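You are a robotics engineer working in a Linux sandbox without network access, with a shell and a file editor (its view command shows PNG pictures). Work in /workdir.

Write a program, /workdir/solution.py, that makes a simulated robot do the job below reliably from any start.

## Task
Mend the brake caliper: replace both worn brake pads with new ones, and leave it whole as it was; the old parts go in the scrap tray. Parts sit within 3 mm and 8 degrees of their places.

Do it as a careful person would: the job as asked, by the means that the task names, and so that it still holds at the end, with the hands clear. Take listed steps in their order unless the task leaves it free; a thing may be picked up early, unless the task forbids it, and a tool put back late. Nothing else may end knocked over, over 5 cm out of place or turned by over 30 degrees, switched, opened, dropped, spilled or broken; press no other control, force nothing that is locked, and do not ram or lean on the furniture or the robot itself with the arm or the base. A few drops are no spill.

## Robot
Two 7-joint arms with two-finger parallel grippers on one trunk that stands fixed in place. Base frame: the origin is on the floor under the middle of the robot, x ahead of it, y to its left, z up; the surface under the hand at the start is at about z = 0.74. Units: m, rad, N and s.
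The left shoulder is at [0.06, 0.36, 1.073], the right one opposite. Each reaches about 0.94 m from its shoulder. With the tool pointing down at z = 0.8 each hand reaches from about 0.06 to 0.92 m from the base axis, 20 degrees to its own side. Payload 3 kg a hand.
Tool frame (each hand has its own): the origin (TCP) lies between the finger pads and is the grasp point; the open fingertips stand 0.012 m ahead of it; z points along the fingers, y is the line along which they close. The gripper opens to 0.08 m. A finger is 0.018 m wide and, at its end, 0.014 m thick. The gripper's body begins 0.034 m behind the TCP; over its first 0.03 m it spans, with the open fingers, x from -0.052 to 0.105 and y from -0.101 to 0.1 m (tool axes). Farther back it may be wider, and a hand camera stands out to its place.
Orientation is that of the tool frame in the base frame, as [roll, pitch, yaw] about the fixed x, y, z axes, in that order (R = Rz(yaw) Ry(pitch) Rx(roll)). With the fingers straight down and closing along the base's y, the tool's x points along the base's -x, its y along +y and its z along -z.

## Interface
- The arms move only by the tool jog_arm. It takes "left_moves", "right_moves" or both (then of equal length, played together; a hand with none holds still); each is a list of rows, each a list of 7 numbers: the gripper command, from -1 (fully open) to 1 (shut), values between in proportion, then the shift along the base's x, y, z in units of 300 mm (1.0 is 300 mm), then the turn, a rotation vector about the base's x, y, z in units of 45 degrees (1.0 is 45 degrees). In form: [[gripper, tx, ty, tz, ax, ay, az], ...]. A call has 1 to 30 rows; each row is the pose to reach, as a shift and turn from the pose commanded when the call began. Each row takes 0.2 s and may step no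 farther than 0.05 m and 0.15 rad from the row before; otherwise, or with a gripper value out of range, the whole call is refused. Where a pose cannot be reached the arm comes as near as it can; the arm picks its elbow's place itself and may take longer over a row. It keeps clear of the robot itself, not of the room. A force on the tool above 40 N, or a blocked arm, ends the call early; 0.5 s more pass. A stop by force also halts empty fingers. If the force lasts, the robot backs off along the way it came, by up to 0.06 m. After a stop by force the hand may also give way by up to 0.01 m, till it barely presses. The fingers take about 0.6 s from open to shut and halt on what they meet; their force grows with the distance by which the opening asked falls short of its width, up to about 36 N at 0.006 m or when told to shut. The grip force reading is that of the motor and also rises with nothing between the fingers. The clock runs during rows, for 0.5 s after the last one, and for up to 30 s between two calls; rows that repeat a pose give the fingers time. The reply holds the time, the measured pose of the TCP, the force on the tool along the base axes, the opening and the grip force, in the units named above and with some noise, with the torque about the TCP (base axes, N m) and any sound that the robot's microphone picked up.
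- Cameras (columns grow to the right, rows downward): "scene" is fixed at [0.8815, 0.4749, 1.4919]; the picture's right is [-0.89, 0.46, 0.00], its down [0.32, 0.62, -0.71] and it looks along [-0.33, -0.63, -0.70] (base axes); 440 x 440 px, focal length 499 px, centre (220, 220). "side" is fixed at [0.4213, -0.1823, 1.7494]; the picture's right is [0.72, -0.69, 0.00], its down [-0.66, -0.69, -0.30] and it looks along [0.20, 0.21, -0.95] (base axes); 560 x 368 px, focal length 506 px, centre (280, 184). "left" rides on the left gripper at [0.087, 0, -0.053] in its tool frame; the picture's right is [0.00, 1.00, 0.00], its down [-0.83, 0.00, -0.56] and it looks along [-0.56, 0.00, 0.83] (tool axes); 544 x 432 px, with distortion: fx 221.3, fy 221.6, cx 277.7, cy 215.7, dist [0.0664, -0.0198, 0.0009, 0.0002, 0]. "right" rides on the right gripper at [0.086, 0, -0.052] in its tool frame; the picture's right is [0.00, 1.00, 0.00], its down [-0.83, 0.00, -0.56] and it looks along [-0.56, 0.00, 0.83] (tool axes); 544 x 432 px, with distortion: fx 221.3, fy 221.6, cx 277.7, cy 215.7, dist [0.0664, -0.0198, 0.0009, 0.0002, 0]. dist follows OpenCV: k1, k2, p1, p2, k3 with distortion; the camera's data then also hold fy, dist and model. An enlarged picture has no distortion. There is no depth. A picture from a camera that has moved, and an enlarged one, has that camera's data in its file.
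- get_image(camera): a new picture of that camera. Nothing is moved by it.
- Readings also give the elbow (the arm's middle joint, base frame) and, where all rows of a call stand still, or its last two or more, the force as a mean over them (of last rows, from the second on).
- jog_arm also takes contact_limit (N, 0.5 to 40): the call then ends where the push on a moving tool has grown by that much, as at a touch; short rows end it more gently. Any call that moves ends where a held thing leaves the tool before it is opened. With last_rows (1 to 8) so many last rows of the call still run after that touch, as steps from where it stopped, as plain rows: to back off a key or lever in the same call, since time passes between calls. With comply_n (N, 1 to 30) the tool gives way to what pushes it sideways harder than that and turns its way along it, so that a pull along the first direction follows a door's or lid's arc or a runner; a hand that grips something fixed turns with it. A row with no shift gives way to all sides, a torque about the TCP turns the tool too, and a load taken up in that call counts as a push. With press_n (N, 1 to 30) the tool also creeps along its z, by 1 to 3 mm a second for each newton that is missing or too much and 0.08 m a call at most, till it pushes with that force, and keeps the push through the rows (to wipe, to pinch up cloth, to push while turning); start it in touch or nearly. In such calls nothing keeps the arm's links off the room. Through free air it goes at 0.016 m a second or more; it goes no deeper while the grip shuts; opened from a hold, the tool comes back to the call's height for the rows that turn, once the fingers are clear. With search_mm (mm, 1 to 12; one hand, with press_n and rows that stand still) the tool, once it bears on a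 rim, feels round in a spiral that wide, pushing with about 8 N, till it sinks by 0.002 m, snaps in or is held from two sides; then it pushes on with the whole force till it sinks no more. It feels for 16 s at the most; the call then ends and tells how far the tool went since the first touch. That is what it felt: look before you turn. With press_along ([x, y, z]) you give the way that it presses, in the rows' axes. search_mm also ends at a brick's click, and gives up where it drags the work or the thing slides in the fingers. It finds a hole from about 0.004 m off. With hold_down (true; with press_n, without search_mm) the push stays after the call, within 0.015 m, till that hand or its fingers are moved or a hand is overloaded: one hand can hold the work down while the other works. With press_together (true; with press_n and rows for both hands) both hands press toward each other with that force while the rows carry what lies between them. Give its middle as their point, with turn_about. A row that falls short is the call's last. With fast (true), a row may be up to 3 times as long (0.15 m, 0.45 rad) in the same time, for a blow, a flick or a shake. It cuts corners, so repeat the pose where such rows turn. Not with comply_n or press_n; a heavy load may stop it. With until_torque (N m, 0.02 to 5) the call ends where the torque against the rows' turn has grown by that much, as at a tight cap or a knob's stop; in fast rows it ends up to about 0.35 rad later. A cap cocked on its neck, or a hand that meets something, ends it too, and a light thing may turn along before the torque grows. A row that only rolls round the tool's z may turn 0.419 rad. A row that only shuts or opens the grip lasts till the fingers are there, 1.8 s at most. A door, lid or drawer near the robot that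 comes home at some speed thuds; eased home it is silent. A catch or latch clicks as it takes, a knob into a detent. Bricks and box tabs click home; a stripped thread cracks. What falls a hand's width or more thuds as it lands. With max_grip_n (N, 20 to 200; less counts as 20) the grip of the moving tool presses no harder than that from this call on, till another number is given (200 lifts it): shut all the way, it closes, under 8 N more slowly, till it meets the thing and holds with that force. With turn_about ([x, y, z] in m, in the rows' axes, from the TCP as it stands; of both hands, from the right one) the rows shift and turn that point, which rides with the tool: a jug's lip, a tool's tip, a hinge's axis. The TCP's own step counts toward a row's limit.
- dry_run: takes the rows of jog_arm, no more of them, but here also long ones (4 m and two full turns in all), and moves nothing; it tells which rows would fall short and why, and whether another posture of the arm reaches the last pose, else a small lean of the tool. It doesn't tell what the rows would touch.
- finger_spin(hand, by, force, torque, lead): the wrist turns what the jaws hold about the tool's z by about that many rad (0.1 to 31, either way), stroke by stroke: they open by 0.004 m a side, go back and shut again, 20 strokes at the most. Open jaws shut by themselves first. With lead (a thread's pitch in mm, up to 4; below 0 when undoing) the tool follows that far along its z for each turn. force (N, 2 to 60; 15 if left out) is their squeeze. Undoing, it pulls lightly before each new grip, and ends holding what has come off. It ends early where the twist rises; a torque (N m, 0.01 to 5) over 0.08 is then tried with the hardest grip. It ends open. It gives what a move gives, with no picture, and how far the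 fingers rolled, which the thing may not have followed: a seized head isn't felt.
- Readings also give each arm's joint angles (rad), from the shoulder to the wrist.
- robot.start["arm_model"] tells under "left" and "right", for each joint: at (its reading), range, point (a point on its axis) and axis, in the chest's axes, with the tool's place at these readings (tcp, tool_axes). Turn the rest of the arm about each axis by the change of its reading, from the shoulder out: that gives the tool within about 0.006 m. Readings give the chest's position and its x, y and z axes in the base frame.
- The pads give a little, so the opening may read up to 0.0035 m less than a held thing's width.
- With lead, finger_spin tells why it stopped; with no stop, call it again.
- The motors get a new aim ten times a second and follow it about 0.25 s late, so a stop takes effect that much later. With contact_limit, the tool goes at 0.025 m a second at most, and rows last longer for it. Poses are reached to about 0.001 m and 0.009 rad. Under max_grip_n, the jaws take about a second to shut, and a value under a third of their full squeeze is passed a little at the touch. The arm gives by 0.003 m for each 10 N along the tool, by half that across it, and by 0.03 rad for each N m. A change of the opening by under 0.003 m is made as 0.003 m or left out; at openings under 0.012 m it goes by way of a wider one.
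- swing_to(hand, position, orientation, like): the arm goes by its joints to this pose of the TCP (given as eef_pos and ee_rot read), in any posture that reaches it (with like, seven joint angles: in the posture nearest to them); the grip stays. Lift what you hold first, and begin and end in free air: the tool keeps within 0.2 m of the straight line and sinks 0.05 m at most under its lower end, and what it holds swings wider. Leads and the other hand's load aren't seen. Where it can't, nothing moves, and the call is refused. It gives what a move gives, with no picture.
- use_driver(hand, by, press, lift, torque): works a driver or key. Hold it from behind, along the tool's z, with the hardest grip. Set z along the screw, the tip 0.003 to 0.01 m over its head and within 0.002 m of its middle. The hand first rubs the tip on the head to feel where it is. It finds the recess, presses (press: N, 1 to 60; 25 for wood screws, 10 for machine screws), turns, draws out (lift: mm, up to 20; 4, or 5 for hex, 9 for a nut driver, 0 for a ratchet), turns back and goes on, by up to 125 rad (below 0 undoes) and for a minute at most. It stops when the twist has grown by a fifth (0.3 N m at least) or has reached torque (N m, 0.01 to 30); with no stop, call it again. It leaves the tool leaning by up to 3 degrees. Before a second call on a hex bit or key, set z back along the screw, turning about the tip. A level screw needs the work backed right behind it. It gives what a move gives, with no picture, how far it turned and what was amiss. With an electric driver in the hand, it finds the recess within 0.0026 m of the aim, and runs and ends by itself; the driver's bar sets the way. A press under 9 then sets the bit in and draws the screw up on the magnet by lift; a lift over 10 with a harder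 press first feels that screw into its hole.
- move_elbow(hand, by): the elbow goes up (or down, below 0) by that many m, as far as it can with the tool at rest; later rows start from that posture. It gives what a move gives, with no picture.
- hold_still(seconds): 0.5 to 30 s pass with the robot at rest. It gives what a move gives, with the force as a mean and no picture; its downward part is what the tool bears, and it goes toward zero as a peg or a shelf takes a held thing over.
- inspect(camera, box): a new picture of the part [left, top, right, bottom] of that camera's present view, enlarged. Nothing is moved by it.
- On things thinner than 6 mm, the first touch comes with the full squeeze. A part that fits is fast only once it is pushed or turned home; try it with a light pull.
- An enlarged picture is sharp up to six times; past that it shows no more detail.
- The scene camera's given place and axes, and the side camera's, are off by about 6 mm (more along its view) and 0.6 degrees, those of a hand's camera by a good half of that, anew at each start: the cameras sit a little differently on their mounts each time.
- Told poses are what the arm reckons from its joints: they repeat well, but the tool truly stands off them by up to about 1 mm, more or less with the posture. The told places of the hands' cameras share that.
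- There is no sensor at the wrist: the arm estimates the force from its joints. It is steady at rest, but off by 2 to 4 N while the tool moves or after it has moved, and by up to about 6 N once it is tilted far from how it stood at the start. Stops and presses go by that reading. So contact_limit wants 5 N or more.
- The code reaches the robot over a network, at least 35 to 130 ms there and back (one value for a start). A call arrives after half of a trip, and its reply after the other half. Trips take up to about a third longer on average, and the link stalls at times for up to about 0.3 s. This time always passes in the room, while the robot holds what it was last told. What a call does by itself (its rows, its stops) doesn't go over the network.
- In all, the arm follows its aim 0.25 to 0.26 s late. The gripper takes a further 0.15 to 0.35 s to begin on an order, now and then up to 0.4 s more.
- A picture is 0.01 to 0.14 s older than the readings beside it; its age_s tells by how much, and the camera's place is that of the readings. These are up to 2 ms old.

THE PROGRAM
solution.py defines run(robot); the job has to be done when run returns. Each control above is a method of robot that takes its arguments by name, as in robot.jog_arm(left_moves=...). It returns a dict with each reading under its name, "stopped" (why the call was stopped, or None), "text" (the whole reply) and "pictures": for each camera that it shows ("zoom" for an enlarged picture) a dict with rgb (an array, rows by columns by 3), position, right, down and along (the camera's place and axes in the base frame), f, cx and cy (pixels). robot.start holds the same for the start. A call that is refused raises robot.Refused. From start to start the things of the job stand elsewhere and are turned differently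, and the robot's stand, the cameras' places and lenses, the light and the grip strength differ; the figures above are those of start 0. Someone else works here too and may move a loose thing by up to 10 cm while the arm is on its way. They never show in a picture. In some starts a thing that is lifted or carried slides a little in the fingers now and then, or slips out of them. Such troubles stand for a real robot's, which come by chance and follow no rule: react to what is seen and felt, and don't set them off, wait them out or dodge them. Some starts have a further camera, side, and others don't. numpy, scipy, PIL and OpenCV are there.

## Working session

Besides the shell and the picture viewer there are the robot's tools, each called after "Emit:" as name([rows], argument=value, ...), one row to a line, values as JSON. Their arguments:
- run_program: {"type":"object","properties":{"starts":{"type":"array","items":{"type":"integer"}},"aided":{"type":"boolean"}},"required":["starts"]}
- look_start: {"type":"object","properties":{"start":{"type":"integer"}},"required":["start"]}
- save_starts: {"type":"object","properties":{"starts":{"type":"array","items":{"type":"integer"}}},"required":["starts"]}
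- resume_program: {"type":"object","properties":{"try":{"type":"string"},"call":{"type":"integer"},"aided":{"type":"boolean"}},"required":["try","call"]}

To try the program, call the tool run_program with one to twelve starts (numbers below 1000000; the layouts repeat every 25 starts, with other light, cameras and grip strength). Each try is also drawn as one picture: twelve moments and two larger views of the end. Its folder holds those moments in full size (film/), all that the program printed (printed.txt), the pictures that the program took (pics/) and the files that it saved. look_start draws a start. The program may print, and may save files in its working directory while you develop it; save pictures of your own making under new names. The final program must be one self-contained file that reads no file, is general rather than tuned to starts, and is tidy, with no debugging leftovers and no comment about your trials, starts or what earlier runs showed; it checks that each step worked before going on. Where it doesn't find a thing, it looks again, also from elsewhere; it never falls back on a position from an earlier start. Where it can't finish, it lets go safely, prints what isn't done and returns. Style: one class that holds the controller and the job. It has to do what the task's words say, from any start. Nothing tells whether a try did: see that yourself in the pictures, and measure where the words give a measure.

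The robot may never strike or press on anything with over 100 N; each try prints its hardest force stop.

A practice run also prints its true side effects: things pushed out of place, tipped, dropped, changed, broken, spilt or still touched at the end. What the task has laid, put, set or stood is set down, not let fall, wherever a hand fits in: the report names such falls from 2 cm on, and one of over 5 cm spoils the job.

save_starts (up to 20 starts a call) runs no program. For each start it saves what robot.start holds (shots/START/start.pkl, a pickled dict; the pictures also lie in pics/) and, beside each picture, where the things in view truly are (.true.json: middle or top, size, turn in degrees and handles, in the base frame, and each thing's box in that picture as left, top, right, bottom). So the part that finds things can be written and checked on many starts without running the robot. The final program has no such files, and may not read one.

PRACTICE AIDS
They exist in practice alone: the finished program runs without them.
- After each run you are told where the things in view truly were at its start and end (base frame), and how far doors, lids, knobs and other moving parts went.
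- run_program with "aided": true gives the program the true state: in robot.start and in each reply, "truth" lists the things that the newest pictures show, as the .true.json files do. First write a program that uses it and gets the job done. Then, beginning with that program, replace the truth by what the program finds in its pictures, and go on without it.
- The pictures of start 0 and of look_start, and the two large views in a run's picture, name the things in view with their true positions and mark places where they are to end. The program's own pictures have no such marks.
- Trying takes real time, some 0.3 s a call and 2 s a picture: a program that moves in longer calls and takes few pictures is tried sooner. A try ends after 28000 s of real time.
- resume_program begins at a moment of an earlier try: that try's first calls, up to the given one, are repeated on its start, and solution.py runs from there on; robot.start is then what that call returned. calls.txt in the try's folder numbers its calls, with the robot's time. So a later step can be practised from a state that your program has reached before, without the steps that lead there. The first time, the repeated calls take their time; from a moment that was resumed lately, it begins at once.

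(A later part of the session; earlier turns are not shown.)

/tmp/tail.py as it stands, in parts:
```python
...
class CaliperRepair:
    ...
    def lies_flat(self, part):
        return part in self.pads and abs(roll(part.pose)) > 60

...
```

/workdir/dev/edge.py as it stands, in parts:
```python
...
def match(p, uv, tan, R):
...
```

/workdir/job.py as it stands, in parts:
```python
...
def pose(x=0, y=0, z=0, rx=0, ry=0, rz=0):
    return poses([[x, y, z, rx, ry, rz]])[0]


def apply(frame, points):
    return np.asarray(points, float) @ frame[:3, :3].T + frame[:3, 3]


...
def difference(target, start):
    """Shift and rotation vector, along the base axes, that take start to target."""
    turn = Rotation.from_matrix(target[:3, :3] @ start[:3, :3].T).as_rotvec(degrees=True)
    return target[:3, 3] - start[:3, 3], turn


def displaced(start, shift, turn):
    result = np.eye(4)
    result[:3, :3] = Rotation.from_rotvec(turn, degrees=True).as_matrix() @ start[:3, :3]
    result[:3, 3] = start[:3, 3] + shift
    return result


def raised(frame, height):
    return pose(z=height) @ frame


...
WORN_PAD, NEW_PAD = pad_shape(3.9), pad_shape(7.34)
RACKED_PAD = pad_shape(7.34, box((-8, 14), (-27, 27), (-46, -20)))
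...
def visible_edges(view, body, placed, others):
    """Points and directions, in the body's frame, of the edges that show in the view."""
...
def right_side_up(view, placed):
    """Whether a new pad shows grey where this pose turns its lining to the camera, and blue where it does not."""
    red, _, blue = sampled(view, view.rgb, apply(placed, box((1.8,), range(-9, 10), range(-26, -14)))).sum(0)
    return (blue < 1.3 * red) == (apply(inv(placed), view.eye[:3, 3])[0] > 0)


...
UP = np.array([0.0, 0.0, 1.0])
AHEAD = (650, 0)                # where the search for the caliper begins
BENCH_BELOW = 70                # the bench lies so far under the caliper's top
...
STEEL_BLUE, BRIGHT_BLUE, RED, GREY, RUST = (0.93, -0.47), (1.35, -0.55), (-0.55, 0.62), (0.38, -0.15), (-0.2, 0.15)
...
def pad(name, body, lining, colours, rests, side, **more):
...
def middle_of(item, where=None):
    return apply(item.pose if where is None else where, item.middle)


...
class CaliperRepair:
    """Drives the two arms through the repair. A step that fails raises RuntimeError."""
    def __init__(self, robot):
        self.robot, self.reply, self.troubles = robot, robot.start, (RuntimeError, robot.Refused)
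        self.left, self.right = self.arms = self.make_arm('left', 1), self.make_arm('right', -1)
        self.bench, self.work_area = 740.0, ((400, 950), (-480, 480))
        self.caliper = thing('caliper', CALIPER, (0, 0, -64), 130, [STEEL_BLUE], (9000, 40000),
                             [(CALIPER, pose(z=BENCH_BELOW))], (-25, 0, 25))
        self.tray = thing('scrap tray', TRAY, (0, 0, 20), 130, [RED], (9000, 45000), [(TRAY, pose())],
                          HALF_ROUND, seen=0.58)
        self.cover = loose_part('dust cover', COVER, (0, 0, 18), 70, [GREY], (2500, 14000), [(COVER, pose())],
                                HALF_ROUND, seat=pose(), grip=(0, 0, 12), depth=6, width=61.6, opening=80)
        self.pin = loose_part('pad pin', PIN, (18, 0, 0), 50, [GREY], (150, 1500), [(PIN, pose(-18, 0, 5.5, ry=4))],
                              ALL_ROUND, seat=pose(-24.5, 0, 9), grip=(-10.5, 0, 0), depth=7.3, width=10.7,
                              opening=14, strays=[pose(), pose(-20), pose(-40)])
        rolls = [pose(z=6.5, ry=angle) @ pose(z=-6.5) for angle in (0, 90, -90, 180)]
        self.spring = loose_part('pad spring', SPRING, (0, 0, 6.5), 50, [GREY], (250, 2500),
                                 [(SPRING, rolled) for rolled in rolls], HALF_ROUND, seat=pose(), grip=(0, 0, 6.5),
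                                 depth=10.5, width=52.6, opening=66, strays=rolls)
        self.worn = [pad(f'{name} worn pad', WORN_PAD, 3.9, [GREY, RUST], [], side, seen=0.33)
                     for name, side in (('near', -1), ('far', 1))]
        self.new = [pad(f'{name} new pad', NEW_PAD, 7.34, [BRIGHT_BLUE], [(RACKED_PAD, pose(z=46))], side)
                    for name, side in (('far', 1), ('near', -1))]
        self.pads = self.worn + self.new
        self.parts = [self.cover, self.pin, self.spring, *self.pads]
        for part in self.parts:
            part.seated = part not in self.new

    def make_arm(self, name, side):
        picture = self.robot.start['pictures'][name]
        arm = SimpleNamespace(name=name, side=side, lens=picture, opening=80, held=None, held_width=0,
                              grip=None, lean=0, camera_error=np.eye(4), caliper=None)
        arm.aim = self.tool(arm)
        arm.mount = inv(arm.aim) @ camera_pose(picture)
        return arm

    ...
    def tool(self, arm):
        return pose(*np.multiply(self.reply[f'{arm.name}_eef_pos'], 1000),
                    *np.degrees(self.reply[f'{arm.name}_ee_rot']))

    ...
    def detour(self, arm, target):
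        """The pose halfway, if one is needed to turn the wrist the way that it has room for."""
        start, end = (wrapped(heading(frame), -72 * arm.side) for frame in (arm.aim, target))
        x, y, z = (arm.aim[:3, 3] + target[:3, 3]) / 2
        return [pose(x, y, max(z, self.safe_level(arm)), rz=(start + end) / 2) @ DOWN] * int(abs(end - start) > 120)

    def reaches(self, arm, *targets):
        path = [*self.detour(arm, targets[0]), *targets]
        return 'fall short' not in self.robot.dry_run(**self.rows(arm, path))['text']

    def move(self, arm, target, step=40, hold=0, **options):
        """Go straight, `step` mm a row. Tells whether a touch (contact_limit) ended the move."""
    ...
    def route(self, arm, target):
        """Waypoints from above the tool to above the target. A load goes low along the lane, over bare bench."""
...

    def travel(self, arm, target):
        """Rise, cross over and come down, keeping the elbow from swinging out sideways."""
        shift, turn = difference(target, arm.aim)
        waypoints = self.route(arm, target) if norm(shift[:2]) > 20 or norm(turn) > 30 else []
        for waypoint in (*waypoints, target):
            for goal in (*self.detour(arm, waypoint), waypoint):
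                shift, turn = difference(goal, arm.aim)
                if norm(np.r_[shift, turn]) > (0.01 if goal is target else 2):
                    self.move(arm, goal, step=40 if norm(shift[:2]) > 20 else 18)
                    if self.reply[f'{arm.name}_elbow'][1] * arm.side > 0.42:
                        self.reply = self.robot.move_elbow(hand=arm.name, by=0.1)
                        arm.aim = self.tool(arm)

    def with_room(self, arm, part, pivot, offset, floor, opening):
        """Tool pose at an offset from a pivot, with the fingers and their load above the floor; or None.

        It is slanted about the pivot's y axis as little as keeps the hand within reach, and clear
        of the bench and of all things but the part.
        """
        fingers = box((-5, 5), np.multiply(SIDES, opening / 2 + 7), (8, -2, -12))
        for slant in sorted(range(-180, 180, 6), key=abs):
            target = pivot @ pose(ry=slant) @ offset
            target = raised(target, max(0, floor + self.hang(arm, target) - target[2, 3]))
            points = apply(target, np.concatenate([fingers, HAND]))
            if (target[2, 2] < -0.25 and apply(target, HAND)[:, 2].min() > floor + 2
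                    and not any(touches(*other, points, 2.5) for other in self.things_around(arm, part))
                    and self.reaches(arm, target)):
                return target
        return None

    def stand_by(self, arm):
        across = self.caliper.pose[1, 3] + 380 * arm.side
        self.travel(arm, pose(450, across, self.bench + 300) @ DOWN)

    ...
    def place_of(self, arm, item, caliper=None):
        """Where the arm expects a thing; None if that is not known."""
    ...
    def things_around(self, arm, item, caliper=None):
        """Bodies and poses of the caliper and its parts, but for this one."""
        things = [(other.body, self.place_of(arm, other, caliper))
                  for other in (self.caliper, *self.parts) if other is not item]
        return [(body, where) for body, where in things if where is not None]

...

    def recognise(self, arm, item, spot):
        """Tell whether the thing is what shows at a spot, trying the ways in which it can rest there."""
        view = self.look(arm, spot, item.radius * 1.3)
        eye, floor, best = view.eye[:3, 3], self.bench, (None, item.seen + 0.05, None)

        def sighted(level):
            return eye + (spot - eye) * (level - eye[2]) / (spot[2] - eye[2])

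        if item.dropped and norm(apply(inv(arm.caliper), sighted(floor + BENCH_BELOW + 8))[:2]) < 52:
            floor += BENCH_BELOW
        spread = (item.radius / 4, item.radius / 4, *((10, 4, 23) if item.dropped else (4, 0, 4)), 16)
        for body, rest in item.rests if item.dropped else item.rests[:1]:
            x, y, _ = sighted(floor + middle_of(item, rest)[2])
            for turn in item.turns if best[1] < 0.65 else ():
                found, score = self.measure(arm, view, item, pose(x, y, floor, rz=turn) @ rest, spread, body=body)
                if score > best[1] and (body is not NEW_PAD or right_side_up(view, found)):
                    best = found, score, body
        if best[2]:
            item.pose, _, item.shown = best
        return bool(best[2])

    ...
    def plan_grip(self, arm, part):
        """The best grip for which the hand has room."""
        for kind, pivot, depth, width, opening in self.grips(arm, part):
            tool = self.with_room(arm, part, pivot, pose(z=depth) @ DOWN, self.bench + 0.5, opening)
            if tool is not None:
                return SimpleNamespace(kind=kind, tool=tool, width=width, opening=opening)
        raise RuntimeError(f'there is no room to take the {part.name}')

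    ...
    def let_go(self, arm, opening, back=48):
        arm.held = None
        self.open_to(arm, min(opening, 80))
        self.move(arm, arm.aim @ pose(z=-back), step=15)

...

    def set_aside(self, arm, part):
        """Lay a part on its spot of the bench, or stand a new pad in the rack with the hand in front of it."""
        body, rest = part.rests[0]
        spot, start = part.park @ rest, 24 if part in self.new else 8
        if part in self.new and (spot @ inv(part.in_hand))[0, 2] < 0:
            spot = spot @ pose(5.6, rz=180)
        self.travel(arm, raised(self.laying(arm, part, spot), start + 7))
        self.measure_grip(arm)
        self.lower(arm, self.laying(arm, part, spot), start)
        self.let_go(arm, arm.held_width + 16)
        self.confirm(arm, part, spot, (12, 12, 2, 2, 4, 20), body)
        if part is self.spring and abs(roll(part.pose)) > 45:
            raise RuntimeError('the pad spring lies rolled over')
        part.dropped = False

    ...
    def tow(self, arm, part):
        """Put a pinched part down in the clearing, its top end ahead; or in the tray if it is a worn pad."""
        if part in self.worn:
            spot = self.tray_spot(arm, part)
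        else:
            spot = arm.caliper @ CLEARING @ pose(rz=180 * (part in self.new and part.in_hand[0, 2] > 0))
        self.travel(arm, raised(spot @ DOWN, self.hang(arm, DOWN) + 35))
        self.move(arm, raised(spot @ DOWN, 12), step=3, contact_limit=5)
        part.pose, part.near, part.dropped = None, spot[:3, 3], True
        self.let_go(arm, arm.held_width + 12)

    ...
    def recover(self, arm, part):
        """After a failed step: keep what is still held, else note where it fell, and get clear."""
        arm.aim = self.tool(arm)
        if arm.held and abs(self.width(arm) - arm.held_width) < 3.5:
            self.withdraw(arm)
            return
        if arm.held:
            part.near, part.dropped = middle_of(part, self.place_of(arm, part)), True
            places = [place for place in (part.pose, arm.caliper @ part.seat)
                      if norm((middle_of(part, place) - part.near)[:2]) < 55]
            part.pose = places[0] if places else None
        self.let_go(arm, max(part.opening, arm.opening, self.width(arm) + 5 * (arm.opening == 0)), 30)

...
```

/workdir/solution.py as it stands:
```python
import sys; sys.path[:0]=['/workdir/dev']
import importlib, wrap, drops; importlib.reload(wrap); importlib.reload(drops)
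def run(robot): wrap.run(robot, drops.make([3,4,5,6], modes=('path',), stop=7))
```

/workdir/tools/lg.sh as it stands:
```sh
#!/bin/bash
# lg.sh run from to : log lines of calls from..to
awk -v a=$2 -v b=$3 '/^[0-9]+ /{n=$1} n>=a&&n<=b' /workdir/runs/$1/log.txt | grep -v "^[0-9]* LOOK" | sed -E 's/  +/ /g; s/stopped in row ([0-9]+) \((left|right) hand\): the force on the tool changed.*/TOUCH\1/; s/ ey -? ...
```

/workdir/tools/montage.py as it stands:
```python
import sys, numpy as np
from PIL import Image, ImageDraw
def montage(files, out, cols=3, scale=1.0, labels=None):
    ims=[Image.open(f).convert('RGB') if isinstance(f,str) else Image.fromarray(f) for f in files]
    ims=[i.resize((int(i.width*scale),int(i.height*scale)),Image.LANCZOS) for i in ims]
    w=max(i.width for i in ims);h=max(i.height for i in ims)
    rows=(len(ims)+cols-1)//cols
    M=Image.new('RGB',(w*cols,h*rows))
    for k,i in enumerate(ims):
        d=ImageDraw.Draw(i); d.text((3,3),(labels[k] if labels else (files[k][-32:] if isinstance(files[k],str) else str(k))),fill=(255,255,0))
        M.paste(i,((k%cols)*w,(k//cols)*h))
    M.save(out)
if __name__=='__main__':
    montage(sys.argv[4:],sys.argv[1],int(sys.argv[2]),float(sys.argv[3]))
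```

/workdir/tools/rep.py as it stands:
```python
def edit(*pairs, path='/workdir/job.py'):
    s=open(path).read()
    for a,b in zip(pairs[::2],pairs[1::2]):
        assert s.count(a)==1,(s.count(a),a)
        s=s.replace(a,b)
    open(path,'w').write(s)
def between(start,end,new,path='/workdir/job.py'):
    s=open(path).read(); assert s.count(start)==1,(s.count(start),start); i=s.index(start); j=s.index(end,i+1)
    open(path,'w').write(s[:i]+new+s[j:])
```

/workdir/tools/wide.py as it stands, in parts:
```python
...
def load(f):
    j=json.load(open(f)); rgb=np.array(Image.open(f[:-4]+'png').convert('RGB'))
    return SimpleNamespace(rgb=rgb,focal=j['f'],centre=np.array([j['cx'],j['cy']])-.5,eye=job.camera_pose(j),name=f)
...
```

```bash
cd /workdir; cat dev/drops.py; cat tools/harness.sh; cat dev/sol_wrap.py; cat tools/rep.py
```

```text
"""dev: emulate a slip-out during each chosen carry; go on even if the job gives a part up
mode 'path': anywhere on the way; 'edge': on the leg to or from the caliper; 'far': on the leg at rack or tray"""
import numpy as np, time
from numpy.linalg import inv, norm
L=[650,450,600,600,600,600,550,600,450,650]
def make(only, stop=10, attempts=8, modes=('path',), quiet=False):
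  def tweak(J, spy):
    rng=np.random.default_rng(time.time_ns()%2**32); J.ATTEMPTS=attempts
    class T(J.CaliperRepair):
        k=-1; mode=None; tell=None
        def carry(s, arm, part, deliver):
            s.k+=1; s.mode=rng.choice(modes) if s.k in only else None; s.note=''; s.errs=[]; s.kinds=''
            if s.mode=='far' and not 3<=s.k<=6: s.mode='edge'
            s.rest=rng.uniform(40,L[s.k])
            if s.k>=stop or getattr(part,'gone',0): return
            J.print=lambda *a:(spy.say('PRINT',*a),s.errs.append(str(a[0]).split(': ',1)[1].replace(part.name,'').replace('the ','')[:26]))
            n=spy.n
            try: super().carry(arm,part,deliver); res='ok'
            except RuntimeError:
                res='FAIL'; part.gone=1; part.seated=False; part.pose=None
                try: s.abandon(arm)
                except Exception as e: res+=str(e)[:30]
            e=[x for i,x in enumerate(s.errs) if x not in s.errs[:i] and 'emul' not in x]
            if (s.note or e) and not (quiet and res=='ok' and not e and s.kinds=='rr'): print(res,s.k,part.name.split()[-2:][part.name.endswith('pad')-1],f'[{n}-{spy.n}]',s.note,s.kinds,*(['|','; '.join(e)] if e else []))
        def grasp(s,arm,part):
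            super().grasp(arm,part); s.kinds+={'proper':'r','pinch':'P','shoulders':'S'}[arm.grip]
        def move(s, arm, target, step=40, hold=0, **o):
            if s.mode is None or not arm.held or arm.opening>0: return super().move(arm,target,step,hold,**o)
            sh,tu=J.difference(target,arm.aim); d=norm(sh); a=J.apply(inv(arm.caliper),arm.aim[:3,3]); f=None
            if s.mode=='path':
                if s.rest>d: s.rest-=d
                else: f=s.rest/d
            elif abs(sh[0])>.9*d>20 and step>10 and (abs(a[1])<30)==(s.mode=='edge'):
                f=rng.uniform(0,.55) if sh[0]<0 else rng.uniform(0.1,.75); step=rng.uniform(8,25)
            if f is None: return super().move(arm,target,step,hold,**o)
            n=max(1,int(np.ceil(max(d/step,norm(tu)/7.5)))); s.mode=None; a0=arm.aim; part=arm.held
            if super().move(arm,J.displaced(a0,sh*f,tu*f),step,0,**o): return True
            g=f if 'contact_limit' in o else min(1,f+3/n)
            at=J.apply(inv(arm.caliper),J.middle_of(part,s.place_of(arm,part)))
            arm.held=None; arm.opening=min(80,arm.held_width+10)
            super().move(arm,J.displaced(a0,sh*g,tu*g),step,2); arm.opening=0; super().move(arm,arm.aim); arm.held=part
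            spy.say('SLIP',part.name); s.tell=(part,at,arm.caliper); s.note='at %d %d %d'%tuple(at)
            raise RuntimeError('left the tool (emulated)')
        def look(s,arm,*a):
            v=super().look(arm,*a)
            if s.tell:
                part,at,C=s.tell; name=part.name if part not in s.pads else part.name.split()[1]+' brake pad'
                c=[(J.apply(inv(C),np.array(t['centre'])*1000),t) for t in spy.truth if t['name']==name and 'centre' in t]
                known=[J.apply(inv(C),J.middle_of(p)) for p in s.pads if p is not part and p.pose is not None]+([np.array([-27,269,-34])] if s.k==5 else [])
                c=[x for x in c if all(norm(x[0]-q)>9 for q in known)]
                if c:
                    p,t=min(c,key=lambda x:norm(x[0]-at)); s.note+=' > %d %d %d'%tuple(p)+f' y{t["yaw"]+90:.0f} t{t["tilt"]}'; s.tell=None
            return v
    T(spy).work()
  return tweak
#!/bin/bash
# harness.sh module 'expr' : make solution.py a dev harness
cat > /workdir/solution.py <<EOT
import sys; sys.path[:0]=['/workdir/dev']
import importlib, wrap, $1; importlib.reload(wrap); importlib.reload($1)
def run(robot): wrap.run(robot, $1.$2)
EOT
import sys; sys.path[:0]=['/workdir/dev']
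import importlib, wrap; importlib.reload(wrap)
run = wrap.run
def edit(*pairs, path='/workdir/job.py'):
    s=open(path).read()
    for a,b in zip(pairs[::2],pairs[1::2]):
        assert s.count(a)==1,(s.count(a),a)
        s=s.replace(a,b)
    open(path,'w').write(s)
def between(start,end,new,path='/workdir/job.py'):
    s=open(path).read(); assert s.count(start)==1,(s.count(start),start); i=s.index(start); j=s.index(end,i+1)
    open(path,'w').write(s[:i]+new+s[j:])
```

```bash
cd /workdir; cat > /tmp/el.py <<'E'
import re,glob,sys,collections
for f in sorted(glob.glob('runs/03[0-3]_*/log.txt')+glob.glob('runs/02[5-7]_*/log.txt')):
    L=open(f).read().split('\n'); cy=None; top={'l':[], 'r':[]}
    for l in L:
        m=re.search(r'fit v\d+ \S+ CALIPER (0\.\d+) \[\s*(\S+)\s+(\S+)',l)
        if m and cy is None and float(m[1])>.5: cx,cy=float(m[2]),float(m[3])
        m=re.match(r'(\d+) (\S*) ([lr]) t .*ey (-?[\d.]+)',l)
        if m: top[m[3]].append((abs(float(m[4])),int(m[1]),m[2][-28:]))
    if cy is None: continue
    print(f[5:-8],'C %.0f %.0f'%(cx,cy),'L',max(top['l']),'R',max(top['r']), 'leant' if any('leant' in l for l in L) else '')
E
python3 /tmp/el.py; grep -n "ey" runs/033_start28/log.txt | grep -E "^[0-9]+:(26[6-9]|27[0-9]|28[0-2]) " | sed -E 's/  +/ /g' | awk '{for(i=1;i<=NF;i++) if($i=="ey") print $1,$2,$(i+1)}' | tr '\n' ';'
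```

```text
025_start0 C 655 -60 L (0.38, 351, 'attempt/use/stand_by/travel') R (0.47, 485, 'attempt/grasp') 
025_start10 C 606 40 L (0.38, 297, 'lide_in/line_up/travel/shift') R (0.38, 21, 'attempt/use/stand_by/travel') 
025_start11 C 600 89 L (0.46, 514, 'attempt/grasp') R (0.38, 21, 'attempt/use/stand_by/travel') 
025_start2 C 748 -8 L (0.38, 364, 'attempt/use/stand_by/travel') R (0.42, 57, 'mpt/set_aside/let_go/open_to') 
025_start3 C 611 -56 L (0.39, 568, 'let_go') R (0.43, 58, 'mpt/set_aside/let_go/open_to') 
025_start8 C 754 41 L (0.41, 335, 'lide_in/line_up/travel/shift') R (0.37, 21, 'attempt/use/stand_by/travel') 
026_start10 C 606 40 L (0.42, 41, 'mpt/set_aside/let_go/open_to') R (0.38, 201, 'rap/find/examine_tray/travel') 
026_start29 C 604 -59 L (0.39, 313, 'attempt/use/stand_by/travel') R (0.51, 448, 'attempt/grasp') 
026_start3 C 611 -56 L (0.39, 314, 'attempt/use/stand_by/travel') R (0.45, 440, 'attempt/grasp') 
026_start30 C 705 -8 L (0.39, 362, 'stand_by/travel') R (0.36, 164, 'attempt/scrap/find/travel') 
026_start31 C 604 -13 L (0.39, 239, 'lide_in/line_up/travel/shift') R (0.55, 445, 'stand_by/travel') 
026_start8 C 753 41 L (0.43, 64, 'mpt/set_aside/let_go/open_to') R (0.37, 21, 'attempt/use/stand_by/travel') 
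027_start0 C 655 -60 L (0.39, 411, 'abandon/stand_by/travel') R (0.42, 519, 'attempt/grasp') 
027_start1 C 751 -14 L (0.49, 426, 'attempt/use/stand_by/travel') R (0.41, 585, 'abandon/stand_by/travel') leant
027_start3 C 611 -56 L (0.4, 437, 'abandon/stand_by/travel') R (0.45, 635, 'abandon/stand_by/travel') 
027_start4 C 604 -60 L (0.38, 547, 'attempt/use/stand_by/travel') R (0.47, 571, 'attempt/grasp/travel') 
027_start5 C 707 -10 L (0.38, 282, 'lide_in/line_up/travel/shift') R (0.37, 182, 'nd/examine_tray/travel/shift') 
027_start6 C 608 -12 L (0.49, 392, 'abandon/let_go') R (0.54, 246, 'bandon/stand_by/travel/shift') leant
027_start7 C 657 90 L (0.51, 573, 'attempt/grasp') R (0.37, 21, 'attempt/use/stand_by/travel') 
027_start9 C 707 -9 L (0.4, 250, 'attempt/grasp/travel/shift') R (0.46, 471, 'attempt/grasp') 
030_start26 C 762 -6 L (0.43, 254, '_pad/slide_in/line_up/travel') R (0.39, 564, 'attempt/withdraw/shift') 
030_start31 C 605 -16 L (0.39, 211, '_pad/slide_in/line_up/travel') R (0.42, 397, 'attempt/grasp') 
030_start32 C 648 86 L (0.6, 441, 'attempt/set_aside/travel') R (0.37, 21, 'attempt/use/stand_by/travel') leant
032_start26 C 762 -7 L (0.46, 667, 'abandon/stand_by/travel') R (0.47, 245, 'abandon/stand_by/travel') 
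032_start31 C 604 -12 L (0.51, 468, 'abandon/stand_by/travel') R (0.45, 247, 'abandon/stand_by/travel') leant
032_start32 C 648 87 L (0.45, 275, 'attempt/find/examine/travel') R (0.38, 196, 'abandon/stand_by/travel') 
032_start35 C 605 39 L (0.46, 383, 'attempt/find/examine/travel') R (0.41, 224, 'attempt/find/travel') 
033_start26 C 762 -7 L (0.44, 357, 'attempt/find/examine/travel') R (0.42, 194, 'attempt/grasp/travel') 
033_start28 C 605 -54 L (0.42, 295, 'abandon/travel') R (0.43, 151, 'attempt/tow/travel') leant
033_start31 C 604 -12 L (0.41, 297, 'attempt/grasp') R (0.42, 221, 'rap/find/examine_tray/travel') 
033_start32 C 648 87 L (0.45, 249, 'attempt/find/examine/travel') R (0.37, 21, 'attempt/use/stand_by/travel') 
033_start33 C 757 39 L (0.45, 327, 'attempt/find/examine/travel') R (0.36, 21, 'attempt/use/stand_by/travel') 
033_start35 C 605 39 L (0.43, 249, 'attempt/find/examine/travel') R (0.37, 22, 'attempt/use/stand_by/travel') 
577:266 attempt/find/examine/travel 0.34;578:267 attempt/find/examine/travel 0.33;586:270 attempt/grasp/travel 0.33;587:271 attempt/grasp/approach 0.32;588:272 attempt/grasp/approach 0.33;589:273 attempt/grasp/approach 0.33;590:274 attempt/grasp 0.33;591:275 attempt/grasp 0.33;592:276 attempt/grasp 0.33;593:277 attempt/withdraw/shift 0.34;594:279 attempt/set_aside/travel 0.35;595:280 attempt/set_aside/travel 0.42;597:281 recover/withdraw/shift 0.41;599:282 recover/withdraw/shift 0.41;
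```

```bash
cd /workdir; python3 - <<'E'
import pickle,glob
f=sorted(glob.glob('shots/*/start.pkl')); print(f[:3])
s=pickle.load(open(f[0],'rb'))
import pprint
pprint.pprint(s['arm_model']['left'],width=200,compact=True)
print([k for k in s])
E
```

```text
['shots/0/start.pkl', 'shots/1/start.pkl', 'shots/10/start.pkl']
{'at': [0.25307, -0.17488, 0.09023, 2.29563, 0.01868, 1.02154, 0.33231],
 'axis': [[0.0, 0.0, -1.0], [0.2505, 0.9681, 0.0], [0.1685, -0.0436, -0.9847], [0.3353, 0.942, 0.0157], [-0.8056, 0.278, 0.5232], [0.3261, 0.9453, -0.0003], [0.0013, -0.0002, 1.0]],
 'point': [[0.06, 0.36, 0.0], [0.06, 0.36, 0.0], [0.0068, 0.3738, 0.3112], [0.0832, 0.3463, 0.3255], [0.4329, 0.224, 0.1949], [0.4329, 0.224, 0.1949], [0.5159, 0.1954, 0.0878]],
 'range': [[-2.86234, 2.86234], [-1.72788, 1.72788], [-2.86234, 2.86234], [0.10472, 3.03687], [-2.86234, 2.86234], [-0.57596, 3.12414], [-3.64774, 2.07694]],
 'slides': [False, False, False, False, False, False, False],
 'tcp': [0.5158, 0.1954, -0.0122],
 'tool_axes': [[-1.0, -0.0001, 0.0013], [-0.0001, 1.0, 0.0002], [-0.0013, 0.0002, -1.0]]}
['stopped', 'text', 'clock', 'left_eef_pos', 'left_ee_rot', 'left_contact_force', 'left_moment', 'left_grip_width', 'left_finger_force', 'left_joint angles', 'left_elbow', 'right_eef_pos', 'right_ee_rot', 'right_contact_force', 'right_moment', 'right_grip_width', 'right_finger_force', 'right_joint angles', 'right_elbow', 'chest position', 'chest axes', 'pictures', 'arm_model']
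```

```bash
cd /workdir; for r in 027_start1 027_start6 030_start32 032_start31; do echo $r; grep -B2 -m1 "leant" runs/$r/log.txt | grep -E "^[0-9]+ " | sed -E 's/  +/ /g' | cut -c1-220; done
```

```text
027_start1
339 attempt/hand_over/let_go l t 359.9 [604.6 32.8 962.9 0.3 -45.2 -90.5] F [-0.7 -2. -0.3] w 60.2 g 0 ey 0.46 
340 attempt/hand_over/use/stand_by/travel/shift l t 361.7 [ 605.2 32.5 1040. 0.3 -45.2 -90.5] F [ 0.8 -4.1 -0.8] w 60.2 g 0 ey 0.46 
341 attempt/hand_over/use/stand_by/travel l t 365.9 [ 457.8 349.9 1037.1 -2.1 -2.3 -4.9] F [ 1.3 -0.2 1.1] w 60.2 g 0 ey 0.48 the left forearm leant on something, up to 35 N | hardest press of base, trunk or arm so far: 
027_start6
335 attempt/hand_over/let_go l t 356.1 [455.8 33.7 960.2 0. -45.2 -89.9] F [-1. 1.2 -0.2] w 60.2 g 0 ey 0.45 
336 attempt/hand_over/use/stand_by/travel/shift l t 357.8 [ 455.5 33.2 1037.8 -0.1 -45.1 -89.9] F [-0.9 1.2 -0.9] w 60.2 g 0 ey 0.46 
337 attempt/hand_over/use/stand_by/travel l t 362.8 [ 450.4 358.7 1033.9 -1. -1.4 -2.5] F [-0.9 0. 0.1] w 60.2 g 0 ey 0.48 the left forearm leant on something, up to 73 N | hardest press of base, trunk or arm so far: 73 
030_start32
402 dry_run left hand would fall short: row 1 (row 1: joint 2, 5 at its end (1 is at the shoulder); short by 0.007 m and 0.105 rad; no clear posture reaches the l
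404 attempt/set_aside/travel l t 561.4 [ 518.2 384.4 868.3 -0.2 -22.4 -179.7] F [ 0.5 -0.2 -1.2] w 43.3 g 36 ey 0.37 
405 attempt/set_aside/travel l t 567.7 [606.9 361.3 866.9 -0.7 45.4 179.6] F [-1.3 0.2 0.9] w 43.3 g 36 ey 0.59 the left forearm leant on something, up to 51 N | hardest press of base, trunk or arm so far: 51 N | stopped
032_start31
417 abandon/stand_by/travel l t 1107.7 [ 435.2 80.8 1039.4 0. 0.6 -0.2] F [-0.3 -0.6 1.1] w 53.3 g 0 ey 0.43 
418 abandon/stand_by/travel l t 1108.8 [ 435.3 80.7 1039.2 0.1 0.6 -0.3] F [-1.5 0.6 1.2] w 53.3 g 0 ey 0.41 left hand out of reach, approached as far as the arm can: row 1
419 abandon/stand_by/travel l t 1111.1 [ 439.7 199.5 1037.2 0.3 0.4 -0.2] F [-0.5 0. 0.6] w 53.3 g 0 ey 0.49 the left forearm leant on something, up to 47 N | stopped in row 5 (left hand): the arm was blocked (forearm on
```

View /workdir/start0/pics/000_scene.png

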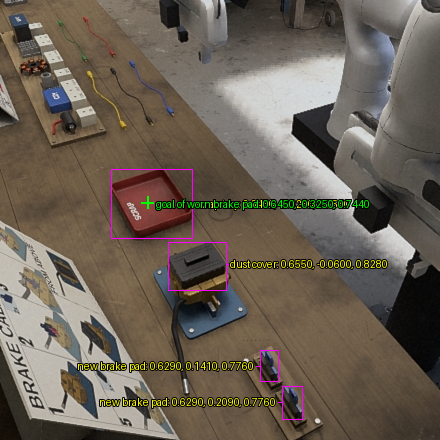

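```bash
cd /workdir; cat runs/033_start31/printed.txt | cut -c1-250 | head -12; grep -n -E "SLIP|PRINT" runs/033_start31/log.txt | cut -c1-130 | head -24
```

```text
ok 3 worn [96-161] at -118 0 56 > -123 1 -42 y0 t0 rr
ok 4 worn [161-224] at -124 0 4 > -124 0 -42 y180 t0 rr
ok 5 new [224-315] at -31 0 57 > -112 -5 -66 y184 t90 rr
FAIL 6 new [315-405]  P |  is nowhere to be seen; there is no room to take 
132:SLIP near worn pad
133:PRINT near worn pad: left the tool (emulated)
275:SLIP far worn pad
276:PRINT far worn pad: left the tool (emulated)
446:SLIP far new pad
447:PRINT far new pad: left the tool (emulated)
992:PRINT near new pad: the near new pad is nowhere to be seen
1357:PRINT near new pad: there is no room to take the near new pad
1360:PRINT near new pad: there is no room to take the near new pad
1363:PRINT near new pad: there is no room to take the near new pad
1366:PRINT near new pad: there is no room to take the near new pad
1369:PRINT near new pad: there is no room to take the near new pad
1372:PRINT near new pad: there is no room to take the near new pad
```

```bash
cd /workdir; tools/lg.sh 033_start31 360 392 150 | grep -v -E "fit v[0-9]+ (recognise|best_within) \S+ 0\.[0-4]" | head -48
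```

```text
360 attempt/grasp/travel l t 745.1 [512.7 -12.8 854.2 -0.2 0.2 -0.1] F [ 0. -0.7 0.4] w 59.6 g 0 
361 attempt/grasp/travel l t 746.1 [490.3 -15.1 854.4 -0.2 0.2 -0.2] F [-0.6 0. 1.5] w 59.6 g 0 
362 attempt/grasp/travel l t 747.6 [490.6 -15.2 792.2 -0.2 0.3 -0.2] F [-0.5 -0.7 0.3] w 59.6 g 0 
363 attempt/grasp/approach l t 748.4 [490.2 -15.3 778.8 -0.2 0.3 -0.2] F [ 0.5 -0.1 0.4] w 59.6 g 0 
364 attempt/grasp/approach l t 749.2 [491.2 -15.6 774.5 -0.2 0.3 -0.2] F [-2. -0.3 0.7] w 59.6 g 0 
365 attempt/grasp/approach l t 750.1 [491.2 -15.9 770.8 0.2 -0. 0.3] F [ 0.2 -0.2 1.7] w 59.6 g 0 
366 attempt/grasp l t 751.8 [490.5 -14.6 752.5 -0. -0.4 0.3] F [1.1 0.2 1.1] w 59.6 g 0 
367 attempt/grasp l t 753.5 [490.5 -15.1 752.5 -0. -0.4 -0.1] F [0.3 1. 4.9] w 43.0 g 37 
368 attempt/grasp l t 754.5 [490.5 -15.1 752.5 -0. -0.4 -0.1] F [0.4 0.9 4.8] w 43.0 g 37 
369 attempt/grasp/shift l t 756.2 [490.1 -14.8 761.6 -0. -0.4 -0.1] F [-0.9 -0.7 -0.8] w 43.0 g 37 
370 attempt/withdraw/shift l t 758.6 [490.4 -14.9 822. -0. -0.4 -0.1] F [-0.2 0.1 0.8] w 43.0 g 38 
371 attempt/tow/travel l t 759.9 [399.6 41. 821.8 -0.2 0.3 -0. ] F [ 1.1 -1.2 -0.5] w 43.0 g 37 
372 attempt/tow/travel l t 760.9 [399.3 40.7 788.6 -0.2 0.3 -0. ] F [-0.2 -0.2 0.1] w 43.0 g 37 
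373 attempt/tow l t 764.0 [399.2 40.1 753.5 -0.2 0.4 -0. ] F [ 0.5 -1.1 0.8] w 43.0 g 36 
374 attempt/tow/let_go/open_to l t 765.8 [399.2 40.1 753.5 -0.2 0.4 -0. ] F [ 0.5 -1.1 1.6] w 55.0 g 0 
375 attempt/tow/let_go l t 767.2 [399.2 40.4 801.3 -0.2 0.3 -0. ] F [-1. -0.1 0.8] w 55.0 g 0 
377 attempt/find/travel l t 769.6 [399.8 40.4 930. -0.2 0.3 -0. ] F [-0.8 -0.9 0.4] w 55.0 g 0 
378 attempt/find/travel l t 770.5 [419.2 40.2 930.4 -0.1 0.4 -0.1] F [-0.8 0.3 0.9] w 55.0 g 0 
 T new brake pad (0.401, 0.04, 0.744) 89.0 90
382 attempt/find/examine/travel l t 804.4 [428.8 41.1 891.9 -0.2 0.3 -90.3] F [ 0.2 0.9 -0.4] w 38.0 g 0 
383 attempt/find/examine/travel l t 807.6 [437.6 40.6 854. 0.5 -32.3 179.2] F [-0.1 0.5 0.3] w 38.0 g 0 
384 attempt/find/examine/travel l t 808.8 [437.5 40.8 817.2 0.4 -32.4 179.2] F [-0.1 -0.8 -1.3] w 38.0 g 0 
387 attempt/find/travel l t 821.5 [437.3 41.3 930. 0.5 -32.3 179.2] F [-0.8 0.2 -0.3] w 38.0 g 0 
388 attempt/find/travel l t 824.8 [429.1 85.6 929.9 0.1 -0.1 -89.9] F [0.3 1.1 0.3] w 38.0 g 0 
389 attempt/find/travel l t 828.0 [419.7 130.7 930. -0.4 0. 0.1] F [-0.4 0. 0.6] w 38.0 g 0 
 fit v59 recognise NEW_PAD 0.53 [567.6 21.6 740. -91.4 87.7 -1.4] d [-1.2 13.6 -7.2 -2.3 0.1 -0. ]
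 fit v59 recognise NEW_PAD -0.02 [567.5 17.6 782.9 -0.7 -11.1 11.9] d [ 8.4 -2.5 5.3 -0.7 -11.1 11.9]
 fit v59 recognise NEW_PAD -0.02 [565.4 26.3 778.6 0. 6.5 88.6] d [ 4.5 -4. 0.9 0. 6.5 -1.4]
 fit v59 recognise NEW_PAD -0.02 [573.3 7.4 775.7 -0.2 34.4 -60.7] d [ 6.6 1.3 4. -0.1 -10.6 -0.6]
PRINT near new pad: there is no room to take the near new pad
```

```bash
cd /workdir; tools/lg.sh 033_start31 379 392 150 | grep -E "fit v" | awk '$5>0.42' | head; tools/lg.sh 033_start31 384 386 150 | tail -7; tools/lg.sh 033_start31 355 359 150 | awk '$5>0.42' | head -12
```

```text
 fit v56 recognise NEW_PAD 0.44 [403.7 40.6 763.4 0.5 -32.5 179.3] d [13.1 -0.1 -8.6 0.5 12.5 -0.3]
 fit v57 best_within NEW_PAD 0.43 [416.3 36.1 752.2 -5.8 -59. 179.1] d [ -8.9 3. -7.2 -3.8 -26.5 -4. ]
 fit v59 recognise NEW_PAD 0.53 [567.6 21.6 740. -91.4 87.7 -1.4] d [-1.2 13.6 -7.2 -2.3 0.1 -0. ]
384 attempt/find/examine/travel l t 808.8 [437.5 40.8 817.2 0.4 -32.4 179.2] F [-0.1 -0.8 -1.3] w 38.0 g 0 
 fit v57 best_within NEW_PAD 0.13 [405.8 38.4 761.7 -0.3 -42.5 178.5] d [-0.5 1.9 -0.4 -0.7 -9.9 -1.3]
 fit v57 best_within NEW_PAD 0.15 [411.4 12.4 764.5 -46.4 -40.6 173.1] d [-9. 3.3 -0.2 0.1 -9. -9.2]
 fit v57 best_within NEW_PAD 0.16 [415.5 49.7 763.4 48.6 -41.9 167.1] d [ -2.5 12.8 -0.7 -0.1 -10.5 -8.5]
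 fit v57 best_within NEW_PAD 0.43 [416.3 36.1 752.2 -5.8 -59. 179.1] d [ -8.9 3. -7.2 -3.8 -26.5 -4. ]
 fit v57 best_within NEW_PAD 0.37 [ 420. 36.1 754.2 -23.5 -61.1 -167.5] d [ -3.8 -13.1 -9.5 21.9 -22.3 22.4]
 fit v57 best_within NEW_PAD 0.32 [415.4 41.9 752.1 30.2 -59.2 169.3] d [ 2. 15.7 -11.4 -18.7 -21.1 -15.6]
356 attempt/find/examine/travel l t 731.3 [512.5 -12.4 853.5 0. 0.3 -0.1] F [-0.1 1.2 1.3] w 59.6 g 0 
357 attempt/find/examine/travel l t 732.4 [512.4 -12.7 828.7 -0.2 0.3 -0.2] F [-1.1 0. 1.2] w 59.6 g 0 
 fit v55 best_within NEW_PAD 0.73 [ 500.6 -14. 742.6 -170.1 -89.5 -5.7] d [-0.5 2.2 -1.4 0.3 0.6 0.7]
 fit v55 best_within NEW_PAD 0.74 [500.9 -14.1 742.1 -86.8 -88.3 -88.5] d [-0.8 2.4 -2.1 -1.3 1.3 1.1]
```

```bash
cd /workdir; cat tools/sv.py; tools/lg.sh 033_start31 379 381 150 | grep -E "fit v56 recognise NEW" | head -12; python3 tools/sv.py 3 0.6 033_start31:56,57,59
```

```text
"""sv.py COLS SCALE run:v1,v2 ... -> /tmp/a.png with the best fit of each body overlaid"""
import sys; sys.path[:0]=['/workdir/tools']
import pickle, glob, numpy as np, cv2
from montage import montage
cols,scale=int(sys.argv[1]),float(sys.argv[2]); ims=[]; lab=[]
for a in sys.argv[3:]:
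    r,ids=a.split(':'); D=pickle.load(open(f'/workdir/runs/{r}/fits.pkl','rb'))
    for i in ids.split(','):
        raw=i.endswith('r'); i=int(i.rstrip('r'))%len(D['views']); v=D['views'][i]; im=((v['rgb']/255.)**.75*255).astype(np.uint8).copy(); best={}
        for f in D['fits']:
            if f['k']==i and f['score']>best.get(f['name'],{'score':-9})['score']: best[f['name']]=f
        for f,c in zip(best.values(),[(0,255,0),(255,0,255),(0,255,255),(255,255,0)]):
            if not raw:
                for x,y in f['px']: cv2.circle(im,(int(x*16),int(y*16)),14,c,-1,cv2.LINE_AA,4)
        ims.append(im); lab.append(f"{r} v{i} c{v['call']} "+' '.join(f"{f['by']} {n} {f['score']:.2f}" for n,f in best.items()))
montage(ims,'/tmp/a.png',cols,scale,lab)
 fit v56 recognise NEW_PAD 0.16 [394.9 31.9 738.3 -1.2 -86.1 2.8] d [-10.6 -8.2 -4.1 -0.1 3.9 1.5]
 fit v56 recognise NEW_PAD 0.14 [391.2 37.1 741.5 -1.6 -85.5 26.6] d [-12.4 9.2 -1.1 -0.1 4.5 -5. ]
 fit v56 recognise NEW_PAD 0.06 [ 404.9 35. 735.8 178.4 -72.9 -111.5] d [ 0.5 9.6 -2.3 0.5 -17.1 6.8]
 fit v56 recognise NEW_PAD 0.08 [424.6 16.2 741.9 179.9 -88. -90.1] d [-12.2 -7.2 0.7 0. -2. -0.2]
 fit v56 recognise NEW_PAD 0.06 [409.1 33.4 734.9 -4.4 -89.2 133.8] d [ 9.9 12.7 -6.9 -0.1 0.8 9.4]
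 fit v56 recognise NEW_PAD 0.17 [414. 36. 739.9 -1.1 -75.6 166.8] d [12. 8.7 -4.7 -0.3 14.4 15.6]
 fit v56 recognise NEW_PAD 0.27 [ 416.5 40.1 729.3 -179. -73.8 -2.6] d [ 12.5 -0. -8.9 -0.3 -16.2 -1.5]
 fit v56 recognise NEW_PAD 0.14 [ 412.9 44.4 733.9 -1.3 -81.2 -165.7] d [ 13.2 -9.3 -9.5 -0.2 8.8 -17. ]
 fit v56 recognise NEW_PAD 0.08 [ 408.6 46.6 737.7 1.8 -78.6 -119.9] d [ 10.8 -10.4 -6.3 0.4 11.4 1.9]
 fit v56 recognise NEW_PAD 0.06 [ 405.5 45.9 734.9 -179.9 -69. 103.6] d [ 5.4 -9.4 -2.4 -0.1 -21. 13.8]
 fit v56 recognise NEW_PAD 0.05 [ 406.1 46.9 734.3 -179.7 -65.5 113.6] d [ -0.4 -7.8 -2.4 -0.1 -24.5 -6. ]
 fit v56 recognise NEW_PAD 0.12 [392.4 44.2 739.1 -2. -88.4 -24.6] d [-11.7 -8.5 -2.9 -0.1 1.6 3.4]
```

View /tmp/a.png

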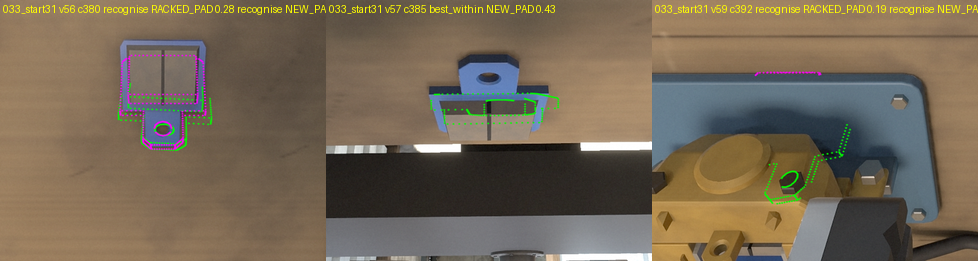

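```bash
cd /workdir; cp job.py dev/job_033.py; cat > /tmp/p.py <<'E'
import sys; sys.path[:0]=['/workdir/tools']
from rep import *
between('''    def travel(self, arm, target):''','''    def with_room(''','''    def tuck(self, arm):
        """Raise the elbow if it has swung out sideways, past both the shoulder and the hand."""
        if self.reply[f'{arm.name}_elbow'][1] * 1000 * arm.side > max(SHOULDER + 22, arm.aim[1, 3] * arm.side):
            self.reply = self.robot.move_elbow(hand=arm.name, by=0.1)
            arm.aim = self.tool(arm)

    def travel(self, arm, target):
        """Rise, cross over and come down. The hand is tilted in stages, with an eye on the elbow."""
        shift, turn = difference(target, arm.aim)
        waypoints = self.route(arm, target) if norm(shift[:2]) > 20 or norm(turn) > 30 else []
        for waypoint in (*waypoints, target):
            for goal in (*self.detour(arm, waypoint), waypoint):
                start, (shift, turn) = arm.aim, difference(goal, arm.aim)
                stages = 1 + int(norm(turn[:2]) / 15) if norm(np.r_[shift, turn]) > (0.01 if goal is target else 2) else 0
                for share in np.arange(1, stages + 1) / max(stages, 1):
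                    self.move(arm, displaced(start, shift * share, turn * share), step=40 if norm(shift[:2]) > 20 else 18)
                    self.tuck(arm)

''')
between('''    def travel(self, arm, target):''','''    def with_room(''','''    def glide(self, arm, target):
        """Move through free air, tilting the hand in stages, with an eye on the elbow."""
        start, (shift, turn) = arm.aim, difference(target, arm.aim)
        for share in np.linspace(0, 1, 2 + int(norm(turn[:2]) / 15))[1:]:
            self.move(arm, displaced(start, shift * share, turn * share), step=40 if norm(shift[:2]) > 20 else 18)
            self.tuck(arm)

    def travel(self, arm, target):
        """Rise, cross over and come down."""
        shift, turn = difference(target, arm.aim)
        waypoints = self.route(arm, target) if norm(shift[:2]) > 20 or norm(turn) > 30 else []
        for waypoint in (*waypoints, target):
            for goal in (*self.detour(arm, waypoint), waypoint):
                if norm(difference(goal, arm.aim)) > (0.01 if goal is target else 2):
                    self.glide(arm, goal)

''')
edit("AHEAD = (650, 0) ","SHOULDER = 360                  # its distance from the robot's middle\nAHEAD = (650, 0) ",
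"380 * arm.side\n","340 * arm.side\n",
"robot.start, (RuntimeError, robot.Refused)","robot.start, (RuntimeError, ValueError, robot.Refused)",
# rests
"[BRIGHT_BLUE], [(RACKED_PAD, pose(z=46))], side)\n","[BRIGHT_BLUE], [(RACKED_PAD, pose(z=46)), tab_only], side)\n",
"        self.new = [pad(","        tab_only = NEW_PAD, pose(7, 0, 1.77, ry=-90)    # lining up, a new pad shows blue just at its tab\n        self.new = [pad(",
"if score > best[1] and (body is not NEW_PAD or right_side_up(view, found)):",
"if score > best[1] and (not item.dropped or self.likely(arm, view, item, body, found)):",
'''    def recognise(self''','''    def likely(self, arm, view, part, body, placed):
        """Whether a fallen part would be mostly in view at this pose, and shows the right colour."""
        shown, whole = (len(visible_edges(view, body, placed, others)[0])
                        for others in (self.things_around(arm, part), []))
        return shown > whole / 2 and (body is not NEW_PAD or right_side_up(view, placed))

    def recognise(self''',
'''        raise RuntimeError(f'there is no room to take the {part.name}')''','''        part.pose = None
        raise RuntimeError(f'there is no room to take the {part.name}')''',
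'''        part.pose, part.near, part.dropped = None, spot[:3, 3], True
        self.let_go(arm, arm.held_width + 12)''','''        where = self.place_of(arm, part)
        part.pose, part.near, part.dropped = where if lies_flat(part, where) else None, spot[:3, 3], True
        self.let_go(arm, arm.held_width + 12)''',
'''        arm.aim = self.tool(arm)
        if arm.held and abs(''','''        arm.aim = self.tool(arm)
        self.tuck(arm)
        if arm.held and abs(''',
'''            part.near, part.dropped = middle_of(part, self.place_of(arm, part)), True
''','''            for alike in self.new if part in self.new else [part]:
                alike.dropped = True
            part.near = middle_of(part, self.place_of(arm, part))
''',
)
edit("where if lies_flat(part, where) else None","where if abs(where[2, 0]) > 0.98 else None")
between('''    def set_aside(self, arm, part):''','''        self.travel(arm, raised(self.laying''','''    def rack_spot(self, arm, part):
        """A held pad's pose in the rack: with the hand beyond it if the arm reaches so far, else with it in front."""
        if part.park is None:
            raise RuntimeError(f'no place is known to stand the {part.name} in')
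        spots = [part.park @ part.rests[0][1] @ turn for turn in (pose(), pose(5.6, rz=180))]
        beyond, in_front = sorted(spots, key=lambda spot: (spot @ inv(part.in_hand))[0, 2])
        return beyond if self.reaches(arm, raised(beyond @ inv(part.in_hand), 70)) else in_front

    def set_aside(self, arm, part):
        """Lay a part on its spot of the bench, or stand a new pad in the rack."""
        body, rest = part.rests[0]
        spot, start = (self.rack_spot(arm, part), 24) if part in self.new else (part.park @ rest, 8)
''')
E
python3 /tmp/p.py; awk 'length>120{print FILENAME": "FNR}' job.py; python3 -c "import job"; python3 - <<'E'
import sys; sys.path[:0]=['/workdir']
from job import *
print(apply(pose(7,0,1.77,ry=-90),[(0,0,7),(0,0,-12)]))
E
```

```text
[[ 0.    0.    1.77]
 [19.    0.    1.77]]
```

```bash
cd /workdir; python3 - <<'E'
import json,glob
for s in range(12):
    T={}
    for f in glob.glob(f'shots/{s}/pics/*.true.json'):
        d=json.load(open(f)); d=d if isinstance(d,list) else d.get('things',d)
        for t in d: T[t['name']]=t
    if s==0: print(T.keys(), T.get('leaflet'))
    c=T['dust cover']['centre']; l=T.get('leaflet')
    if l: print(s,[round((a-b)*1000) for a,b in zip(l['centre'],(c[0],c[1],.74))],l.get('size'),l.get('yaw'),l.get('tilt'))
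E
```

```text
dict_keys(['new brake pad', 'dust cover', 'scrap tray']) None
3 [304, 58, 133] [0.42, 0.193, 0.265] -92.0 0
4 [228, 81, 133] [0.42, 0.193, 0.265] -86.0 0
6 [236, -65, 133] [0.42, 0.193, 0.265] -84.0 0
7 [261, -65, 133] [0.42, 0.193, 0.265] -102.0 0
10 [234, -54, 133] [0.42, 0.193, 0.265] -95.0 0
11 [247, 30, 133] [0.42, 0.193, 0.265] -80.0 0
```

```bash
cd /workdir; cat > dev/elbow.py <<'E'
import numpy as np
def tweak(J, spy):
    s=J.CaliperRepair(spy); a=s.left; pose,DOWN=J.pose,J.DOWN
    s.travel(s.right,pose(450,-380,1040)@DOWN)
    rec=[]; mv=s.move
    def move(*x,**k):
        r=mv(*x,**k); rec.append(s.reply['left_elbow'][1]); return r
    s.move=move
    for C in ((605,-60),(655,-60),(755,-60),(605,40)):
      for way in 'ABC':
        s.glide(a,pose(450,C[1]+340,1040)@DOWN); s.reply=spy.move_elbow(hand='left',by=.2); a.aim=s.tool(a)
        s.glide(a,pose(C[0]-200,C[1]+50,900)@DOWN); s.glide(a,pose(C[0]-200,C[1]+50,900,ry=47)@DOWN); rec.clear()
        end=pose(C[0]-27,C[1]+201,900,ry=-42)@DOWN; err=''
        try:
            if way=='A': s.glide(a,pose(C[0]-125,C[1]+201,900,ry=-42)@DOWN)
            else: s.glide(a,pose(C[0]-27,C[1]+201,900)@DOWN)
            if way=='C':
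                q=s.reply['left_joint angles']; e=J.raised(end,50); s.glide(a,J.raised(a.aim,50))
                s.reply=spy.swing_to(hand='left',position=list(e[:3,3]/1000),orientation=list(J.Rotation.from_matrix(e[:3,:3]).as_euler('xyz')),like=[*q[:4],0,-.4,q[6]]); a.aim=s.tool(a)
            s.glide(a,end)
        except Exception as e: err=str(e)[:80]
        print(C,way,'max %.2f end %.2f'%(max(rec),rec[-1]),'j56',np.round(s.reply['left_joint angles'][4:6],2).tolist(),'off %.0f'%np.linalg.norm(J.difference(end,s.tool(a))),err)
        s.glide(a,pose(C[0]-27,C[1]+201,940)@DOWN)
E
tools/harness.sh elbow tweak
```

```text
(no output)
```

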